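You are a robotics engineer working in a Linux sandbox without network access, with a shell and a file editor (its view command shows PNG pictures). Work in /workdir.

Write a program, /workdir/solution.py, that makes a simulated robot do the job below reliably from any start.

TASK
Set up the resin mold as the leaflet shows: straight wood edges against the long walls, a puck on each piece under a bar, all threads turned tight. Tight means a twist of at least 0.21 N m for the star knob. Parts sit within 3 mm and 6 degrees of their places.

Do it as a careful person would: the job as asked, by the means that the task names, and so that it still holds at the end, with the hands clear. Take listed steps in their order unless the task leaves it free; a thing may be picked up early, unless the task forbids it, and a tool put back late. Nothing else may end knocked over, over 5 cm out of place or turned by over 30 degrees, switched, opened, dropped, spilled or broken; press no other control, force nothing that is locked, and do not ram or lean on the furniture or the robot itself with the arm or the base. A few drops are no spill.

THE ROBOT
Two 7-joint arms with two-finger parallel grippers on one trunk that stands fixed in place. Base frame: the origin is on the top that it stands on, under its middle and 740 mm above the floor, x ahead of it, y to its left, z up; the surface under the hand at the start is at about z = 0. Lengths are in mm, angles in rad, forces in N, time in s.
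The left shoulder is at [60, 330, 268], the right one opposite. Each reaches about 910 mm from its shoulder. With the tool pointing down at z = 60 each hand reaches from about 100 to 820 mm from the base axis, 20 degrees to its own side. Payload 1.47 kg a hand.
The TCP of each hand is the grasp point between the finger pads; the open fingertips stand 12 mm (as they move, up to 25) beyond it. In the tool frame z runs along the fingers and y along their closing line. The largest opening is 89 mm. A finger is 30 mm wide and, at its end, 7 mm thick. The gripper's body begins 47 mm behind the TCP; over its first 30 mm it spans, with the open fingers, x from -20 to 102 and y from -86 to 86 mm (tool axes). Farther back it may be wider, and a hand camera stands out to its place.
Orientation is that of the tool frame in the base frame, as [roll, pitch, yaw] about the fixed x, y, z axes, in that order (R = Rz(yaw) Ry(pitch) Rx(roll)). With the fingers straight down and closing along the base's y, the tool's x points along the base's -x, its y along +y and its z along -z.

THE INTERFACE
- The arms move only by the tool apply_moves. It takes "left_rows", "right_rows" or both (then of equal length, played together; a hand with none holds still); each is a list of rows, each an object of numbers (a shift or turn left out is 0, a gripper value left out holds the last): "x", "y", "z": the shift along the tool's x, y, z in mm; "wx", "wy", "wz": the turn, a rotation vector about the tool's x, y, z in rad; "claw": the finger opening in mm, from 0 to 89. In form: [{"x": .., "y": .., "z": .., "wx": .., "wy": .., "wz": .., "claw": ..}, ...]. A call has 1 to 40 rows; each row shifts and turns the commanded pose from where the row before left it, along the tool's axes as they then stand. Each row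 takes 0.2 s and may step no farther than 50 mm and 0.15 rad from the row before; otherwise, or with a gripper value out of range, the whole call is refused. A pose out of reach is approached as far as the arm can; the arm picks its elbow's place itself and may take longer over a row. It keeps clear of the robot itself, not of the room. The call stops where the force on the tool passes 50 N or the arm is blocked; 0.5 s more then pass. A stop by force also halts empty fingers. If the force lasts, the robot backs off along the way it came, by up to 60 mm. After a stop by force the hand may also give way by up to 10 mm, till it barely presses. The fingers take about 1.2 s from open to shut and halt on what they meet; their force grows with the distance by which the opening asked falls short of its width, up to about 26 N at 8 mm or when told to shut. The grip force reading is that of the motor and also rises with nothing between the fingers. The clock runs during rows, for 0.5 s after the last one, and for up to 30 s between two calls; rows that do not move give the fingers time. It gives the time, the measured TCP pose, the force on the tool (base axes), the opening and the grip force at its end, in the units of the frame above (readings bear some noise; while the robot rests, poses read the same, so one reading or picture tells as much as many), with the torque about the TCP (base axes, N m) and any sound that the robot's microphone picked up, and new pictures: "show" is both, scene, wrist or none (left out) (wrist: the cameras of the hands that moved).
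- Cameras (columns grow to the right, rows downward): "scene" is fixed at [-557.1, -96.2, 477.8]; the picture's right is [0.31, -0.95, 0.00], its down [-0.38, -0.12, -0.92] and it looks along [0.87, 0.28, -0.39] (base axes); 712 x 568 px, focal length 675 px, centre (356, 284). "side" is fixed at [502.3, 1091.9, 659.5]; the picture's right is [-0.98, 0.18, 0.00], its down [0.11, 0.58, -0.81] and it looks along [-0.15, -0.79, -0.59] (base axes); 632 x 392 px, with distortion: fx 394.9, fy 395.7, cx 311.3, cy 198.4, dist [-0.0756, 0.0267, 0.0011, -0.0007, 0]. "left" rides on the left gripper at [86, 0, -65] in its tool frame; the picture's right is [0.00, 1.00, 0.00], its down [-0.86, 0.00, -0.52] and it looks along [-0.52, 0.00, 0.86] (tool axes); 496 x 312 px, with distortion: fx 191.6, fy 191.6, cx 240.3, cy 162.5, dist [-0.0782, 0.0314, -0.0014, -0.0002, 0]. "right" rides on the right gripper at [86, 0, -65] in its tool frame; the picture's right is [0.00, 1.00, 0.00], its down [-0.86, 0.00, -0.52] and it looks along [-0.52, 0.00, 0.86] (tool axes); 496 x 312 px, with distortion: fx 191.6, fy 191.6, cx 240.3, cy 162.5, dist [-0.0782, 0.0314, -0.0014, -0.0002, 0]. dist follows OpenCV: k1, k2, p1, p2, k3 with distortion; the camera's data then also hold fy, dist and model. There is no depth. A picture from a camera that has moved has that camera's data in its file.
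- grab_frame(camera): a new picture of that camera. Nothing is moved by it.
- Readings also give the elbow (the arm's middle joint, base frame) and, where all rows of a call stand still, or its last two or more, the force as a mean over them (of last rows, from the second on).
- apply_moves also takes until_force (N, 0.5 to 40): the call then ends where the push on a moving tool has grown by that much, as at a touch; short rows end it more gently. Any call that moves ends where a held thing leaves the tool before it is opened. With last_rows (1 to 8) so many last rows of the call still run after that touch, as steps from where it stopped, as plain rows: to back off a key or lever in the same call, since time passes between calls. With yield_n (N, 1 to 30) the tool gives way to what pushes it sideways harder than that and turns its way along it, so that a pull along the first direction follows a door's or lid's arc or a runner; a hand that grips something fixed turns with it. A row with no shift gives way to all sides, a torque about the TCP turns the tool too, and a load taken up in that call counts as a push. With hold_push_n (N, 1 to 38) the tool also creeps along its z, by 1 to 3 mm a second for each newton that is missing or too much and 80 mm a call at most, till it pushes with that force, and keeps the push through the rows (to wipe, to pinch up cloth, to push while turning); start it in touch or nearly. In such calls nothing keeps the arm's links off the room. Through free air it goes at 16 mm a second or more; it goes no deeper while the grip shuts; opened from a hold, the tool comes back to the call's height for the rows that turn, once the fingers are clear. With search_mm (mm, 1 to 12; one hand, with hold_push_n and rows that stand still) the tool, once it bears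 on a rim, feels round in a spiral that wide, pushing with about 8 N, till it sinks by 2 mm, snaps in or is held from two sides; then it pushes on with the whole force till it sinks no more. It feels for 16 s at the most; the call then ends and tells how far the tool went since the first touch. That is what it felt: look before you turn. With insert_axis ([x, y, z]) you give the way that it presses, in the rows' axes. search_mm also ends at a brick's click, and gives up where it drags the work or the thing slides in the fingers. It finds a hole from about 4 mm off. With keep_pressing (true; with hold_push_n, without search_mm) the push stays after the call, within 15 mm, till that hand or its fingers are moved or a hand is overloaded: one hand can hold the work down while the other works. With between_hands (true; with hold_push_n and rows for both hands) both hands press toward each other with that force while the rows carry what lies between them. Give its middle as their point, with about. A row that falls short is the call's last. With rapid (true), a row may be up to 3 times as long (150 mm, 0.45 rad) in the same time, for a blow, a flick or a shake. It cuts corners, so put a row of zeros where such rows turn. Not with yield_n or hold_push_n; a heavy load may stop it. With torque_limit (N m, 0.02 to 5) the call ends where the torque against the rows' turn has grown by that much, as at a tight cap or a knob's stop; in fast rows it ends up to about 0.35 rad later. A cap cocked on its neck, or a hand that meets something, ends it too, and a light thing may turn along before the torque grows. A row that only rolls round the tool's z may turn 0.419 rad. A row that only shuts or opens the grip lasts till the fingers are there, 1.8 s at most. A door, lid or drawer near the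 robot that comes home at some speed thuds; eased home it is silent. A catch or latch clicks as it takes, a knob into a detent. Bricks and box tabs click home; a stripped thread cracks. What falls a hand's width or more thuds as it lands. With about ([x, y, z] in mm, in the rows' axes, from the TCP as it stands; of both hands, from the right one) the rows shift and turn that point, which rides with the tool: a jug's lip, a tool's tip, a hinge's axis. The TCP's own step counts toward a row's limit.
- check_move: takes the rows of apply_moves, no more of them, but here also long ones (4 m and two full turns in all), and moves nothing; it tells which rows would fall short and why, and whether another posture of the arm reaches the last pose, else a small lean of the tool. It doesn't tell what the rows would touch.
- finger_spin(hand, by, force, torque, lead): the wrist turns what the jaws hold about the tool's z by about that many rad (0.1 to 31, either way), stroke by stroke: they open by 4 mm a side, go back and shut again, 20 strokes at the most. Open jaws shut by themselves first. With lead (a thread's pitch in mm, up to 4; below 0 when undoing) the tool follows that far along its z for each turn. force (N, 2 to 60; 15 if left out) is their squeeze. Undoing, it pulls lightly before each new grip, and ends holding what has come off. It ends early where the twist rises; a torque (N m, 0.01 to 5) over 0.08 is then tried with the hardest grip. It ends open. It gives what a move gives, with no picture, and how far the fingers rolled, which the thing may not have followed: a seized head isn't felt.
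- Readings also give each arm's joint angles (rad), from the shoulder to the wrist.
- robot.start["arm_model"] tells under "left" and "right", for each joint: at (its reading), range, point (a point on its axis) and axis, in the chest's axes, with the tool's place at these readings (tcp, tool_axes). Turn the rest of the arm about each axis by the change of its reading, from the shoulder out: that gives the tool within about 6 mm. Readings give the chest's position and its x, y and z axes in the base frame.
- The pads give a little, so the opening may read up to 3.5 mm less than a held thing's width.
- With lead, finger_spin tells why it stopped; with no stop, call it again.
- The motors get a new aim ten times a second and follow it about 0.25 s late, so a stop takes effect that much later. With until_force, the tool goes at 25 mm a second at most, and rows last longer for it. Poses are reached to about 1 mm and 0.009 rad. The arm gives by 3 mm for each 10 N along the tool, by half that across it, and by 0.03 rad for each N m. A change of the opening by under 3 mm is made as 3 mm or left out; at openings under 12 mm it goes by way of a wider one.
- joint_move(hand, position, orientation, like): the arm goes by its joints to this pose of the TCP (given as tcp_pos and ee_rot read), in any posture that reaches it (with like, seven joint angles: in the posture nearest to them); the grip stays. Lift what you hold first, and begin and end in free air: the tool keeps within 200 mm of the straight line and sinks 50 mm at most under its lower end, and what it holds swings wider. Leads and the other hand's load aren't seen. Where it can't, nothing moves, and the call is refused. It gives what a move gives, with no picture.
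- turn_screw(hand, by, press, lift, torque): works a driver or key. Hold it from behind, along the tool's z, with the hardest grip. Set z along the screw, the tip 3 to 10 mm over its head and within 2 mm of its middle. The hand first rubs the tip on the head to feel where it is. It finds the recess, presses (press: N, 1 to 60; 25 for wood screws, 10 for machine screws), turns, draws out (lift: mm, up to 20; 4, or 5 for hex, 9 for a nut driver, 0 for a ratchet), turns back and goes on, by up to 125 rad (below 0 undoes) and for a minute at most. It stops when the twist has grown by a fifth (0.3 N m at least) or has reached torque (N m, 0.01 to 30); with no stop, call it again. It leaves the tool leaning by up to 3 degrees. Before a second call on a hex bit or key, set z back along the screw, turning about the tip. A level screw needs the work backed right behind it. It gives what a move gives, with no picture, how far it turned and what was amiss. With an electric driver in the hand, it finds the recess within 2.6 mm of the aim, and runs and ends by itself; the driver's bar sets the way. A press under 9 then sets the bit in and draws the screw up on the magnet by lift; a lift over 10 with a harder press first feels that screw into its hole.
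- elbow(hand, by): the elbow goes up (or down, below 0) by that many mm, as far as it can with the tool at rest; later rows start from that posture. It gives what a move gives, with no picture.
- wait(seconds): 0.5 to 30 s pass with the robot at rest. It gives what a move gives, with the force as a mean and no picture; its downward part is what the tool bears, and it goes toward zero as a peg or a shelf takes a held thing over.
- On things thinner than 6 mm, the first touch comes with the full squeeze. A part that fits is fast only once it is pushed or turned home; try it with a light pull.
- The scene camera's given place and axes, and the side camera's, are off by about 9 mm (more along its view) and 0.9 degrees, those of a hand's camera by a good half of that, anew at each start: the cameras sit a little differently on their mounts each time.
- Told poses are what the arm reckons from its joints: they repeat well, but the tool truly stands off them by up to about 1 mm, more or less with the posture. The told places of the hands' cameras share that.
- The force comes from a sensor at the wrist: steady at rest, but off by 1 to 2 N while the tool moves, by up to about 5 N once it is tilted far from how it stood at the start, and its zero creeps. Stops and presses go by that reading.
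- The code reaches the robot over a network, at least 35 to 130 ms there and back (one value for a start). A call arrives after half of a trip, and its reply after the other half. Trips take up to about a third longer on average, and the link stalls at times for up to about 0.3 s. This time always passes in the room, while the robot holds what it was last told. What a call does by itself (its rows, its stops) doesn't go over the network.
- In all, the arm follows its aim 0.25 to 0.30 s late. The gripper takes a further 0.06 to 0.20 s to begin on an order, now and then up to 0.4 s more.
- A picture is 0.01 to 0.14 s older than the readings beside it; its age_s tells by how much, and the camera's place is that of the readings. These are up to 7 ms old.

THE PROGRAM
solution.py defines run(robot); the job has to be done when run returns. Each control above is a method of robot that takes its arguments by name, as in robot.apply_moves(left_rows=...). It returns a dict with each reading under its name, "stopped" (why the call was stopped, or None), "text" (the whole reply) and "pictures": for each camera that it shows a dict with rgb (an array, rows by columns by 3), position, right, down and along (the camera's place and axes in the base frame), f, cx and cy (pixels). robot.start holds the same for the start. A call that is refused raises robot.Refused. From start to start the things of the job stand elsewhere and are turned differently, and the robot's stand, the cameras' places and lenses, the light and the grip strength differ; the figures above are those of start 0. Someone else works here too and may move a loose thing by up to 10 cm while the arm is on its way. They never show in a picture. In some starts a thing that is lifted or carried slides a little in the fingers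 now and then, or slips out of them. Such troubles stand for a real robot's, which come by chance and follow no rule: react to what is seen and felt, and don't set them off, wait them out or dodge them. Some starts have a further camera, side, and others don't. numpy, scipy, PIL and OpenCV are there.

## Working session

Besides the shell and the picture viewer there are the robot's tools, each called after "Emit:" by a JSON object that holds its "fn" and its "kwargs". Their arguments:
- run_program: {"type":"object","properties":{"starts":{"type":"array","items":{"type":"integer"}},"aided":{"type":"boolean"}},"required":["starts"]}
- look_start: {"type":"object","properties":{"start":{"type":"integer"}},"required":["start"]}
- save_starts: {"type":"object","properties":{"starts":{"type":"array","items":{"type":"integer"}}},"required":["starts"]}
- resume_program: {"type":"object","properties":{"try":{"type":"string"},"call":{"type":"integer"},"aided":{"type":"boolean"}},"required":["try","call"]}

Start 0 reads:
time_s: 0.0
left_tcp_pos: [390.9, 507.8, 313.7]
left_ee_rot: [-3.141, 0.0, -3.141]
left_wrist_force: [0.0, 0.0, 0.0]
left_torque: [0.0, 0.0, 0.0]
left_gripper_width: 88.7
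left_finger_force: 0.2
left_joint angles: [-0.745, -0.361, 0.211, 2.147, 0.075, 1.349, 2.576]
left_elbow: [26.9, 284.1, 559.9]
right_tcp_pos: [460.8, 40.1, 346.6]
right_ee_rot: [3.142, 0.0, -3.141]
right_wrist_force: [0.0, 0.0, 0.0]
right_torque: [0.0, 0.0, 0.0]
right_gripper_width: 88.7
right_finger_force: 0.1
right_joint angles: [0.654, 0.25, 0.11, 1.389, -0.028, 1.504, -2.377]
right_elbow: [154.0, -251.1, 538.9]
chest position: [-0.1, -0.1, 268.1]
chest axes: [[1.0, 0.0, 0.0], [0.0, 1.0, 0.0], [0.0, 0.0, 1.0]]
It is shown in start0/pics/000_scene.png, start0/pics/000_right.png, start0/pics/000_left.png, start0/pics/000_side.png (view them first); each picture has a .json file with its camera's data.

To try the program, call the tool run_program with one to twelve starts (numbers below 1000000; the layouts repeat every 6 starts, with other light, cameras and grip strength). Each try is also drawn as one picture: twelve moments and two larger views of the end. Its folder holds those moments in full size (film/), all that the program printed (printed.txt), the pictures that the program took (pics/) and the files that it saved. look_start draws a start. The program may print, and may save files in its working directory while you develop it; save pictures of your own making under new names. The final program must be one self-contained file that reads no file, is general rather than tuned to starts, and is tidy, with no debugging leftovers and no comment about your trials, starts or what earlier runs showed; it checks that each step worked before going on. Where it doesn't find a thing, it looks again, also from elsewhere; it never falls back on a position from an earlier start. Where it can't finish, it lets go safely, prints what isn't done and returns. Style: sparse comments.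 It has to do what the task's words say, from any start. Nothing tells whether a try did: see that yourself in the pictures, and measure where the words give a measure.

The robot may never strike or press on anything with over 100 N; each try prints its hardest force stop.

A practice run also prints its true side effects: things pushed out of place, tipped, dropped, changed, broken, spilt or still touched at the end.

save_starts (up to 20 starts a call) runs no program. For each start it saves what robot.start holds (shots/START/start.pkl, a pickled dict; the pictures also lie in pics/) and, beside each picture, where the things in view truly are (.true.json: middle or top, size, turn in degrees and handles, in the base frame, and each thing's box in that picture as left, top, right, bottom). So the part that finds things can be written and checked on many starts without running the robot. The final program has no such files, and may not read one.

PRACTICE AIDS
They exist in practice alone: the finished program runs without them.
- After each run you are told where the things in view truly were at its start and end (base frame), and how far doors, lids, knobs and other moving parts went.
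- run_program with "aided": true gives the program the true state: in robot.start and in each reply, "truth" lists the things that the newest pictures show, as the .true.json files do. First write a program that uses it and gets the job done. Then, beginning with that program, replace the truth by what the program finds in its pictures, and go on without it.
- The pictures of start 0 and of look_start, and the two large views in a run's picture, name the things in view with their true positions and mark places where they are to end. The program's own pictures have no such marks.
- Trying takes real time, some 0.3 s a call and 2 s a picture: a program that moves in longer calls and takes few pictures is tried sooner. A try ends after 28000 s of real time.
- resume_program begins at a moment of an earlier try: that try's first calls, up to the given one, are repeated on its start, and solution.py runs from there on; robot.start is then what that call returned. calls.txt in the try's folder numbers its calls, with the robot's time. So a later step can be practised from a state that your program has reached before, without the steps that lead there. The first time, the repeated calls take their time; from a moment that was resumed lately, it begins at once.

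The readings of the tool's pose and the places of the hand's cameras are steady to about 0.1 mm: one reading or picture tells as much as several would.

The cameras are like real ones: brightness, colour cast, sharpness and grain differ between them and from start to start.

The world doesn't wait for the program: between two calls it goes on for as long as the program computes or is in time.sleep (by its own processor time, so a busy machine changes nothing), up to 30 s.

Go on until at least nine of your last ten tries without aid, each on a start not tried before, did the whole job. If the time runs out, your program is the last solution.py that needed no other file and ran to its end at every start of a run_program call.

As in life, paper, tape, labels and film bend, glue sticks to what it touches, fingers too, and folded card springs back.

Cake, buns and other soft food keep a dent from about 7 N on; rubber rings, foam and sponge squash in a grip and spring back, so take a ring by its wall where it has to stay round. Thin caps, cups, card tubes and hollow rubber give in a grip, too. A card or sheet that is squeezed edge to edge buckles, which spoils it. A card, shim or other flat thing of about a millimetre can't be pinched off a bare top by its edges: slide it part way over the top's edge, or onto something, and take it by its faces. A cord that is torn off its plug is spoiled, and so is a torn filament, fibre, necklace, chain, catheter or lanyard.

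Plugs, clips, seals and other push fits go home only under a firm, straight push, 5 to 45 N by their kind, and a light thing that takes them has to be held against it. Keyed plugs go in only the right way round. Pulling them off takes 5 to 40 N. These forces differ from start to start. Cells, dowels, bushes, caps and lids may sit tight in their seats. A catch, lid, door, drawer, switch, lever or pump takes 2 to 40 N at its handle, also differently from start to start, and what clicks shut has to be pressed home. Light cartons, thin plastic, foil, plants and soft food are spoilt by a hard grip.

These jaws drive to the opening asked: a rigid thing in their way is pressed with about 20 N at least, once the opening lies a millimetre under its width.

```bash
cd /workdir; ls -laR . | head -50; cat start0/pics/*.json
```

```text
.:
total 16
drwxr-xr-x  4 agent agent 4096 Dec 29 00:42 .
drwxr-xr-x 22 root  root  4096 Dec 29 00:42 ..
drwxr-xr-x  2 agent agent 4096 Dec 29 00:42 pics
drwxr-xr-x  3 agent agent 4096 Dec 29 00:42 start0

./pics:
total 8
drwxr-xr-x 2 agent agent 4096 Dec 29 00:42 .
drwxr-xr-x 4 agent agent 4096 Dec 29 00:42 ..

./start0:
total 12
drwxr-xr-x 3 agent agent 4096 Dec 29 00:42 .
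drwxr-xr-x 4 agent agent 4096 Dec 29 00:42 ..
drwxr-xr-x 2 agent agent 4096 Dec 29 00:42 pics

./start0/pics:
total 1340
drwxr-xr-x 2 agent agent   4096 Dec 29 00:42 .
drwxr-xr-x 3 agent agent   4096 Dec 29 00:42 ..
-rw-r--r-- 1 agent agent    269 Jan  1  1970 000_left.json
-rw-r--r-- 1 agent agent 187502 Jan  1  1970 000_left.png
-rw-r--r-- 1 agent agent    270 Jan  1  1970 000_right.json
-rw-r--r-- 1 agent agent 238468 Jan  1  1970 000_right.png
-rw-r--r-- 1 agent agent    195 Jan  1  1970 000_scene.json
-rw-r--r-- 1 agent agent 534723 Jan  1  1970 000_scene.png
-rw-r--r-- 1 agent agent    273 Jan  1  1970 000_side.json
-rw-r--r-- 1 agent agent 378941 Jan  1  1970 000_side.png
{"position": [304.0, 507.7, 378.8], "right": [-0.0004, 1.0, 0.0007], "down": [0.8562, 0.0, 0.5167], "along": [0.5167, 0.0008, -0.8562], "f": 191.6, "cx": 240.3, "cy": 162.5, "fy": 191.6, "dist": [-0.0782, 0.0314, -0.0014, -0.0002, 0], "model": "radial", "age_s": 0.019}{"position": [374.8, 40.5, 411.5], "right": [-0.001, 1.0, 0.0002], "down": [0.8558, 0.0008, 0.5174], "along": [0.5174, 0.0006, -0.8558], "f": 191.6, "cx": 240.3, "cy": 162.5, "fy": 191.6, "dist": [-0.0782, 0.0314, -0.0014, -0.0002, 0], "model": "radial", "age_s": 0.021}{"position": [-557.1, -96.2, 477.8], "right": [0.3066, -0.9519, 0.0], "down": [-0.3756, -0.121, -0.9189], "along": [0.8746, 0.2817, -0.3945], "f": 675.2, "cx": 356.0, "cy": 284.0, "age_s": 0.041}{"position": [502.3, 1091.9, 659.5], "right": [-0.9829, 0.1843, 0.0], "down": [0.109, 0.581, -0.8065], "along": [-0.1487, -0.7927, -0.5912], "f": 394.9, "cx": 311.3, "cy": 198.4, "fy": 395.7, "dist": [-0.0756, 0.0267, 0.0011, -0.0007, 0], "model": "radial", "age_s": 0.043}
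```

View /workdir/start0/pics/000_scene.png

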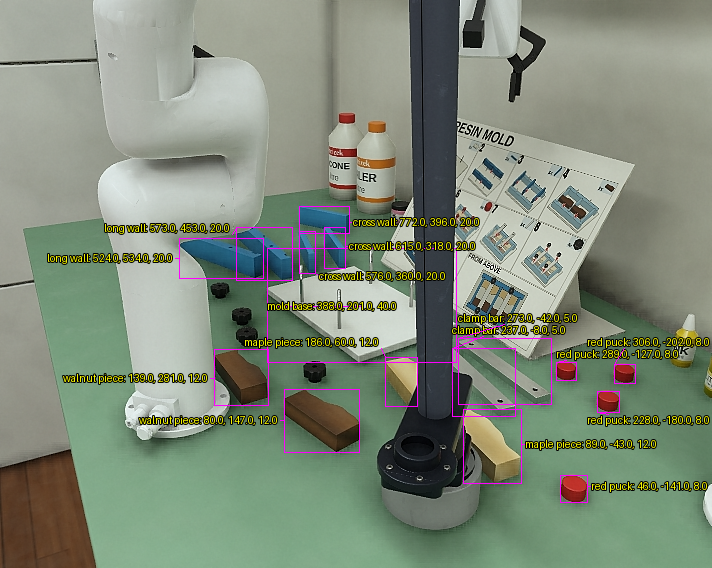

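View /workdir/start0/pics/000_right.png

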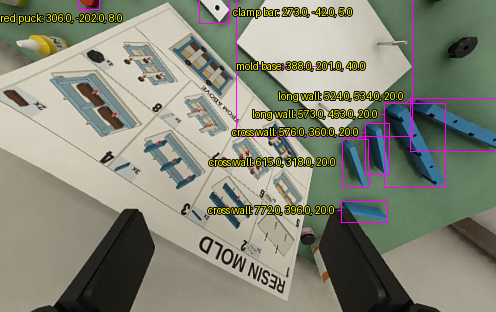

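View /workdir/start0/pics/000_left.png

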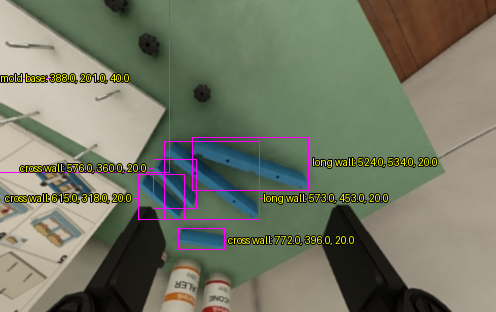

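View /workdir/start0/pics/000_side.png

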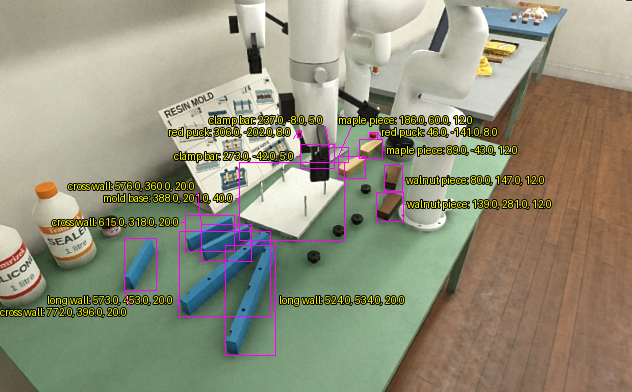

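Emit:
{"fn": "save_starts", "kwargs": {"starts": [0,1,2,3,4,5,6,7,8,9,10,11]}}

```text
shots/0: start.pkl, pics/000_scene.true.json, pics/000_right.true.json, pics/000_left.true.json, pics/000_side.true.json
shots/1: start.pkl, pics/000_scene.true.json, pics/000_right.true.json, pics/000_left.true.json, pics/000_side.true.json
shots/2: start.pkl, pics/000_scene.true.json, pics/000_right.true.json, pics/000_left.true.json, pics/000_side.true.json
shots/3: start.pkl, pics/000_scene.true.json, pics/000_right.true.json, pics/000_left.true.json, pics/000_side.true.json
shots/4: start.pkl, pics/000_scene.true.json, pics/000_right.true.json, pics/000_left.true.json, pics/000_side.true.json
shots/5: start.pkl, pics/000_scene.true.json, pics/000_right.true.json, pics/000_left.true.json, pics/000_side.true.json
shots/6: start.pkl, pics/000_scene.true.json, pics/000_right.true.json, pics/000_left.true.json, pics/000_side.true.json
shots/7: start.pkl, pics/000_scene.true.json, pics/000_right.true.json, pics/000_left.true.json, pics/000_side.true.json
shots/8: start.pkl, pics/000_scene.true.json, pics/000_right.true.json, pics/000_left.true.json, pics/000_side.true.json
shots/9: start.pkl, pics/000_scene.true.json, pics/000_right.true.json, pics/000_left.true.json, pics/000_side.true.json
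shots/10: start.pkl, pics/000_scene.true.json, pics/000_right.true.json, pics/000_left.true.json, pics/000_side.true.json
shots/11: start.pkl, pics/000_scene.true.json, pics/000_right.true.json, pics/000_left.true.json, pics/000_side.true.json
```

Emit:
{"fn": "look_start", "kwargs": {"start": 1}}

```text
time_s: 0.0
left_tcp_pos: [349.3, 302.9, 333.7]
left_ee_rot: [3.14, 0.002, 3.136]
left_wrist_force: [0.0, 0.0, 0.0]
left_torque: [0.0, 0.0, 0.0]
left_gripper_width: 88.8
left_finger_force: 0.0
left_joint angles: [1.108, -0.885, -0.623, 2.271, -0.471, 1.644, -2.501]
left_elbow: [-1.9, 522.9, 487.0]
right_tcp_pos: [535.7, -17.5, 281.9]
right_ee_rot: [-3.142, 0.0, -3.141]
right_wrist_force: [0.0, 0.0, 0.0]
right_torque: [0.0, 0.0, 0.0]
right_gripper_width: 88.8
right_finger_force: 0.1
right_joint angles: [0.211, 0.349, 0.459, 1.473, -0.155, 1.354, -2.461]
right_elbow: [196.0, -277.1, 527.0]
chest position: [-0.0, -0.0, 267.9]
chest axes: [[1.0, -0.0002, 0.0], [0.0002, 1.0, 0.0], [0.0, 0.0, 1.0]]
pictures: runs/002_start1/pics/000_scene.png, runs/002_start1/pics/000_right.png, runs/002_start1/pics/000_left.png, runs/002_start1/pics/000_side.png
```

```bash
cd /workdir; ls -R shots/0 runs; cat shots/0/pics/000_scene.true.json; echo; cat shots/0/pics/000_side.true.json; echo; python3 -c "
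import pickle
d=pickle.load(open('shots/0/start.pkl','rb'))
for k,v in d.items():
    if k=='pictures':
        for c,p in v.items(): print(c,{a:(b.shape if hasattr(b,'shape') else b) for a,b in p.items()})
    else: print(k,v)
"; nproc; free -g; python3 --version; pip list 2>/dev/null
```

```text
runs:
002_start1

runs/002_start1:
pics

runs/002_start1/pics:
000_left.json
000_left.png
000_right.json
000_right.png
000_scene.json
000_scene.png
000_side.json
000_side.png

shots/0:
pics
start.pkl

shots/0/pics:
000_left.json
000_left.png
000_left.true.json
000_right.json
000_right.png
000_right.true.json
000_scene.json
000_scene.png
000_scene.true.json
000_side.json
000_side.png
000_side.true.json
{"time_s": 0.0, "things": [{"name": "mold base", "centre": [388.0, 201.0, 40.0], "size": [280.0, 180.0, 79.0], "yaw": -129.0, "tilt": 0, "foot_top_z": [0.0, 79.0], "box": [267, 248, 456, 362]}, {"name": "long wall", "centre": [524.0, 534.0, 20.0], "size": [256.0, 20.0, 40.0], "yaw": -112.0, "tilt": 0, "foot_top_z": [0.0, 40.0], "box": [179, 238, 263, 278]}, {"name": "long wall", "centre": [573.0, 453.0, 20.0], "size": [256.0, 20.0, 40.0], "yaw": -135.0, "tilt": 0, "foot_top_z": [0.0, 40.0], "box": [236, 227, 292, 280]}, {"name": "cross wall", "centre": [576.0, 360.0, 20.0], "size": [12.0, 124.0, 40.0], "yaw": -60.0, "tilt": 0, "foot_top_z": [0.0, 40.0], "box": [299, 231, 315, 273]}, {"name": "cross wall", "centre": [615.0, 318.0, 20.0], "size": [12.0, 124.0, 40.0], "yaw": -57.0, "tilt": 0, "foot_top_z": [0.0, 40.0], "box": [324, 227, 345, 268]}, {"name": "cross wall", "centre": [772.0, 396.0, 20.0], "size": [12.0, 124.0, 40.0], "yaw": -14.0, "tilt": 0, "foot_top_z": [0.0, 40.0], "box": [299, 206, 349, 233]}, {"name": "walnut piece", "centre": [139.0, 281.0, 12.0], "size": [98.0,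 41.0, 24.0], "yaw": -133.0, "tilt": 0, "foot_top_z": [0.0, 24.0], "box": [214, 349, 268, 405]}, {"name": "red puck", "centre": [289.0, -127.0, 8.0], "size": [25.0, 25.0, 16.0], "yaw": -123.0, "tilt": 0, "foot_top_z": [0.0, 16.0], "box": [556, 362, 576, 380]}, {"name": "walnut piece", "centre": [80.0, 147.0, 12.0], "size": [98.0, 41.0, 24.0], "yaw": -121.0, "tilt": 0, "foot_top_z": [0.0, 24.0], "box": [284, 389, 359, 452]}, {"name": "red puck", "centre": [46.0, -141.0, 8.0], "size": [25.0, 25.0, 16.0], "yaw": -111.0, "tilt": 0, "foot_top_z": [0.0, 16.0], "box": [560, 475, 587, 502]}, {"name": "maple piece", "centre": [186.0, 60.0, 12.0], "size": [98.0, 41.0, 24.0], "yaw": -142.0, "tilt": 0, "foot_top_z": [0.0, 24.0], "box": [385, 357, 417, 406]}, {"name": "red puck", "centre": [228.0, -180.0, 8.0], "size": [25.0, 25.0, 16.0], "yaw": -120.0, "tilt": 0, "foot_top_z": [0.0, 16.0], "box": [597, 391, 619, 412]}, {"name": "maple piece", "centre": [89.0, -43.0, 12.0], "size": [98.0, 41.0, 24.0], "yaw": -138.0, "tilt": 0, "foot_top_z": [0.0, 24.0], "box": [463, 409, 521, 483]}, {"name": "red puck", "centre": [306.0, -202.0, 8.0], "size": [25.0, 25.0, 16.0], "yaw": -142.0, "tilt": 0, "foot_top_z": [0.0, 16.0], "box": [614, 364, 635, 383]}, {"name": "clamp bar", "centre": [237.0, -8.0, 5.0], "size": [24.0, 168.0, 10.0], "yaw": -51.0, "tilt": 0, "foot_top_z": [0.0, 10.0], "box": [452, 348, 515, 416]}, {"name": "clamp bar", "centre": [273.0, -42.0, 5.0], "size": [24.0, 168.0, 10.0], "yaw": -45.0, "tilt": 0, "foot_top_z": [0.0, 10.0], "box": [458, 338, 551, 404]}]}
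{"time_s": 0.0, "things": [{"name": "mold base", "centre": [388.0, 201.0, 40.0], "size": [280.0, 180.0, 79.0], "yaw": -129.0, "tilt": 0, "foot_top_z": [0.0, 79.0], "box": [239, 162, 344, 240]}, {"name": "long wall", "centre": [524.0, 534.0, 20.0], "size": [256.0, 20.0, 40.0], "yaw": -112.0, "tilt": 0, "foot_top_z": [0.0, 40.0], "box": [225, 245, 275, 355]}, {"name": "long wall", "centre": [573.0, 453.0, 20.0], "size": [256.0, 20.0, 40.0], "yaw": -135.0, "tilt": 0, "foot_top_z": [0.0, 40.0], "box": [179, 231, 270, 316]}, {"name": "cross wall", "centre": [576.0, 360.0, 20.0], "size": [12.0, 124.0, 40.0], "yaw": -60.0, "tilt": 0, "foot_top_z": [0.0, 40.0], "box": [201, 224, 251, 261]}, {"name": "cross wall", "centre": [615.0, 318.0, 20.0], "size": [12.0, 124.0, 40.0], "yaw": -57.0, "tilt": 0, "foot_top_z": [0.0, 40.0], "box": [185, 215, 234, 251]}, {"name": "cross wall", "centre": [772.0, 396.0, 20.0], "size": [12.0, 124.0, 40.0], "yaw": -14.0, "tilt": 0, "foot_top_z": [0.0, 40.0], "box": [124, 238, 156, 290]}, {"name": "walnut piece", "centre": [139.0, 281.0, 12.0], "size": [98.0, 41.0, 24.0], "yaw": -133.0, "tilt": 0, "foot_top_z": [0.0, 24.0], "box": [376, 192, 403, 221]}, {"name": "red puck", "centre": [289.0, -127.0, 8.0], "size": [25.0, 25.0, 16.0], "yaw": -123.0, "tilt": 0, "foot_top_z": [0.0, 16.0]}, {"name": "walnut piece", "centre": [80.0, 147.0, 12.0], "size": [98.0, 41.0, 24.0], "yaw": -121.0, "tilt": 0, "foot_top_z": [0.0, 24.0], "box": [384, 165, 402, 191]}, {"name": "red puck", "centre": [46.0, -141.0, 8.0], "size": [25.0, 25.0, 16.0], "yaw": -111.0, "tilt": 0, "foot_top_z": [0.0, 16.0], "box": [369, 132, 377, 139]}, {"name": "maple piece", "centre": [186.0, 60.0, 12.0], "size": [98.0, 41.0, 24.0], "yaw": -142.0, "tilt": 0, "foot_top_z": [0.0, 24.0], "box": [338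, 156, 365, 178]}, {"name": "red puck", "centre": [228.0, -180.0, 8.0], "size": [25.0, 25.0, 16.0], "yaw": -120.0, "tilt": 0, "foot_top_z": [0.0, 16.0]}, {"name": "maple piece", "centre": [89.0, -43.0, 12.0], "size": [98.0, 41.0, 24.0], "yaw": -138.0, "tilt": 0, "foot_top_z": [0.0, 24.0], "box": [359, 139, 382, 158]}, {"name": "red puck", "centre": [306.0, -202.0, 8.0], "size": [25.0, 25.0, 16.0], "yaw": -142.0, "tilt": 0, "foot_top_z": [0.0, 16.0], "box": [297, 130, 301, 137]}, {"name": "clamp bar", "centre": [237.0, -8.0, 5.0], "size": [24.0, 168.0, 10.0], "yaw": -51.0, "tilt": 0, "foot_top_z": [0.0, 10.0], "box": [329, 147, 348, 162]}, {"name": "clamp bar", "centre": [273.0, -42.0, 5.0], "size": [24.0, 168.0, 10.0], "yaw": -45.0, "tilt": 0, "foot_top_z": [0.0, 10.0], "box": [300, 144, 334, 168]}]}
stopped None
text time_s: 0.0
left_tcp_pos: [390.9, 507.8, 313.7]
left_ee_rot: [-3.141, 0.0, -3.141]
left_wrist_force: [0.0, 0.0, 0.0]
left_torque: [0.0, 0.0, 0.0]
left_gripper_width: 88.7
left_finger_force: 0.2
left_joint angles: [-0.745, -0.361, 0.211, 2.147, 0.075, 1.349, 2.576]
left_elbow: [26.9, 284.1, 559.9]
right_tcp_pos: [460.8, 40.1, 346.6]
right_ee_rot: [3.142, 0.0, -3.141]
right_wrist_force: [0.0, 0.0, 0.0]
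right_torque: [0.0, 0.0, 0.0]
right_gripper_width: 88.7
right_finger_force: 0.1
right_joint angles: [0.654, 0.25, 0.11, 1.389, -0.028, 1.504, -2.377]
right_elbow: [154.0, -251.1, 538.9]
chest position: [-0.1, -0.1, 268.1]
chest axes: [[1.0, 0.0, 0.0], [0.0, 1.0, 0.0], [0.0, 0.0, 1.0]]
time_s 0.0
left_tcp_pos [390.9, 507.8, 313.7]
left_ee_rot [-3.141, 0.0, -3.141]
left_wrist_force [0.0, 0.0, 0.0]
left_torque [0.0, 0.0, 0.0]
left_gripper_width 88.7
left_finger_force 0.2
left_joint angles [-0.745, -0.361, 0.211, 2.147, 0.075, 1.349, 2.576]
left_elbow [26.9, 284.1, 559.9]
right_tcp_pos [460.8, 40.1, 346.6]
right_ee_rot [3.142, 0.0, -3.141]
right_wrist_force [0.0, 0.0, 0.0]
right_torque [0.0, 0.0, 0.0]
right_gripper_width 88.7
right_finger_force 0.1
right_joint angles [0.654, 0.25, 0.11, 1.389, -0.028, 1.504, -2.377]
right_elbow [154.0, -251.1, 538.9]
chest position [-0.1, -0.1, 268.1]
chest axes [[1.0, 0.0, 0.0], [0.0, 1.0, 0.0], [0.0, 0.0, 1.0]]
scene {'position': (3,), 'right': (3,), 'down': (3,), 'along': (3,), 'f': 675.2, 'cx': 356.0, 'cy': 284.0, 'age_s': 0.041, 'rgb': (568, 712, 3)}
right {'position': (3,), 'right': (3,), 'down': (3,), 'along': (3,), 'f': 191.6, 'cx': 240.3, 'cy': 162.5, 'fy': 191.6, 'dist': (5,), 'model': 'radial', 'age_s': 0.021, 'rgb': (312, 496, 3)}
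left {'position': (3,), 'right': (3,), 'down': (3,), 'along': (3,), 'f': 191.6, 'cx': 240.3, 'cy': 162.5, 'fy': 191.6, 'dist': (5,), 'model': 'radial', 'age_s': 0.019, 'rgb': (312, 496, 3)}
side {'position': (3,), 'right': (3,), 'down': (3,), 'along': (3,), 'f': 394.9, 'cx': 311.3, 'cy': 198.4, 'fy': 395.7, 'dist': (5,), 'model': 'radial', 'age_s': 0.043, 'rgb': (392, 632, 3)}
arm_model {'left': {'at': [-0.7456, -0.36076, 0.21101, 2.14606, 0.07592, 1.34949, 2.57646], 'range': [[-3.05433, 3.05433], [-2.02458, 2.05949], [-3.05433, 3.05433], [-0.05236, 3.15905], [-3.05433, 3.05433], [-1.65806, 3.10669], [-3.05433, 3.05433]], 'point': [[60.0, 330.0, 0.0], [60.0, 330.0, 0.0], [-16.0, 259.8, 274.2], [26.8, 284.4, 292.3], [326.5, 467.3, 292.5], [326.5, 467.3, 292.5], [390.7, 507.9, 195.5]], 'axis': [[0.0, 0.0, -1.0], [-0.6784, 0.7347, 0.0], [0.2593, 0.2394, -0.9356], [-0.5195, 0.8513, 0.0739], [-0.8242, -0.522, 0.2195], [-0.5351, 0.8448, -0.0001], [-0.0001, 0.0, 1.0]], 'slides': [False, False, False, False, False, False, False], 'tcp': [390.8, 507.9, 45.7], 'tool_axes': [[-1.0, 0.0005, -0.0001], [0.0005, 1.0, 0.0], [0.0001, 0.0, -1.0]]}, 'right': {'at': [0.65485, 0.24906, 0.1103, 1.38998, -0.0281, 1.50412, -2.37801], 'range': [[-3.05433, 3.05433], [-2.02458, 2.05949], [-3.05433, 3.05433], [-0.05236, 3.15905], [-3.05433, 3.05433], [-1.65806, 3.10669], [-3.05433, 3.05433]], 'point': [[60.0, -330.0, 0.0], [60.0, -330.0, 0.0], [117.3, -286.0, 284.0], [153.9, -250.6, 271.1], [405.9, -12.3, 325.6], [405.9, -12.3, 325.6], [460.9, 40.2, 228.6]], 'axis': [[0.0, 0.0, 1.0], [-0.609, 0.7932, 0.0], [0.1955, 0.1501, 0.9692], [-0.6899, 0.7234, 0.0271], [0.7208, 0.6899, -0.0667], [-0.6915, 0.7224, -0.001], [0.0007, -0.0007, -1.0]], 'slides': [False, False, False, False, False, False, False], 'tcp':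 [461.0, 40.1, 78.8], 'tool_axes': [[-1.0, 0.0001, -0.0007], [0.0001, 1.0, -0.0007], [0.0007, -0.0007, -1.0]]}}
2
               total        used        free      shared  buff/cache   available
Mem:               3           0           3           0           0           3
Swap:              0           0           0
Python 3.13.15
```

View /workdir/runs/002_start1/pics/000_scene.png

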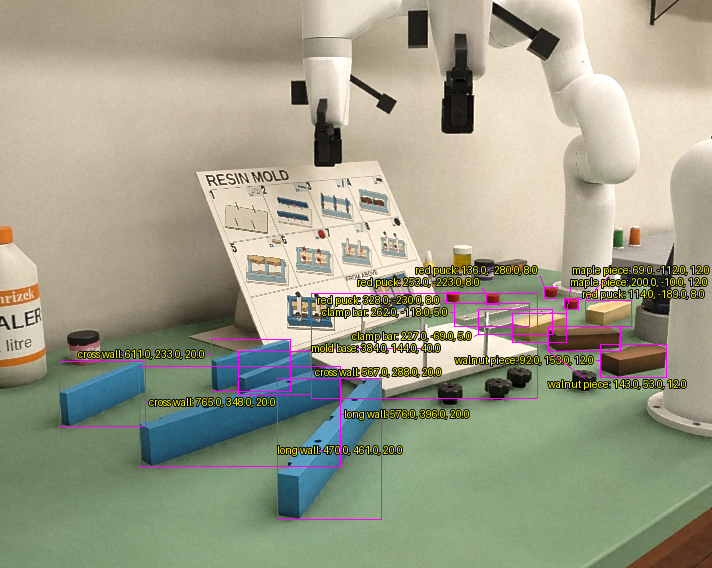

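```bash
cd /workdir; mkdir -p tools view; cat > tools/mont.py <<'E'
import sys, pickle, cv2, numpy as np
def load(s): return pickle.load(open(f'/workdir/shots/{s}/start.pkl','rb'))
if __name__=='__main__':
    for cam in ['scene','side','left','right']:
        ims=[]
        for s in range(12):
            d=load(s)
            if cam in d: ims.append(d[cam]['rgb'])
            elif 'pictures' in d and cam in d['pictures']: ims.append(d['pictures'][cam]['rgb'])
            else: print('no',cam,s)
        print(cam,[i.shape for i in ims])
        h=max(i.shape[0] for i in ims); w=max(i.shape[1] for i in ims)
        for part in range(2):
            M=np.zeros((h*2,w*3,3),np.uint8)
            for k,i in enumerate(ims[part*6:part*6+6]):
                M[k//3*h:k//3*h+i.shape[0],k%3*w:k%3*w+i.shape[1]]=i
            cv2.imwrite(f'/workdir/view/m_{cam}{part}.png',M[:,:,::-1])
E
python3 tools/mont.py; python3 -c "
import pickle
d=pickle.load(open('shots/0/start.pkl','rb')); print(d.keys())"
```

```text
scene [(568, 712, 3), (568, 712, 3), (568, 712, 3), (568, 712, 3), (568, 712, 3), (568, 712, 3), (568, 712, 3), (568, 712, 3), (568, 712, 3), (568, 712, 3), (568, 712, 3), (568, 712, 3)]
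side [(392, 632, 3), (392, 632, 3), (392, 632, 3), (392, 632, 3), (392, 632, 3), (392, 632, 3), (392, 632, 3), (392, 632, 3), (392, 632, 3), (392, 632, 3), (392, 632, 3), (392, 632, 3)]
left [(312, 496, 3), (312, 496, 3), (312, 496, 3), (312, 496, 3), (312, 496, 3), (312, 496, 3), (312, 496, 3), (312, 496, 3), (312, 496, 3), (312, 496, 3), (312, 496, 3), (312, 496, 3)]
right [(312, 496, 3), (312, 496, 3), (312, 496, 3), (312, 496, 3), (312, 496, 3), (312, 496, 3), (312, 496, 3), (312, 496, 3), (312, 496, 3), (312, 496, 3), (312, 496, 3), (312, 496, 3)]
dict_keys(['stopped', 'text', 'time_s', 'left_tcp_pos', 'left_ee_rot', 'left_wrist_force', 'left_torque', 'left_gripper_width', 'left_finger_force', 'left_joint angles', 'left_elbow', 'right_tcp_pos', 'right_ee_rot', 'right_wrist_force', 'right_torque', 'right_gripper_width', 'right_finger_force', 'right_joint angles', 'right_elbow', 'chest position', 'chest axes', 'pictures', 'arm_model'])
```

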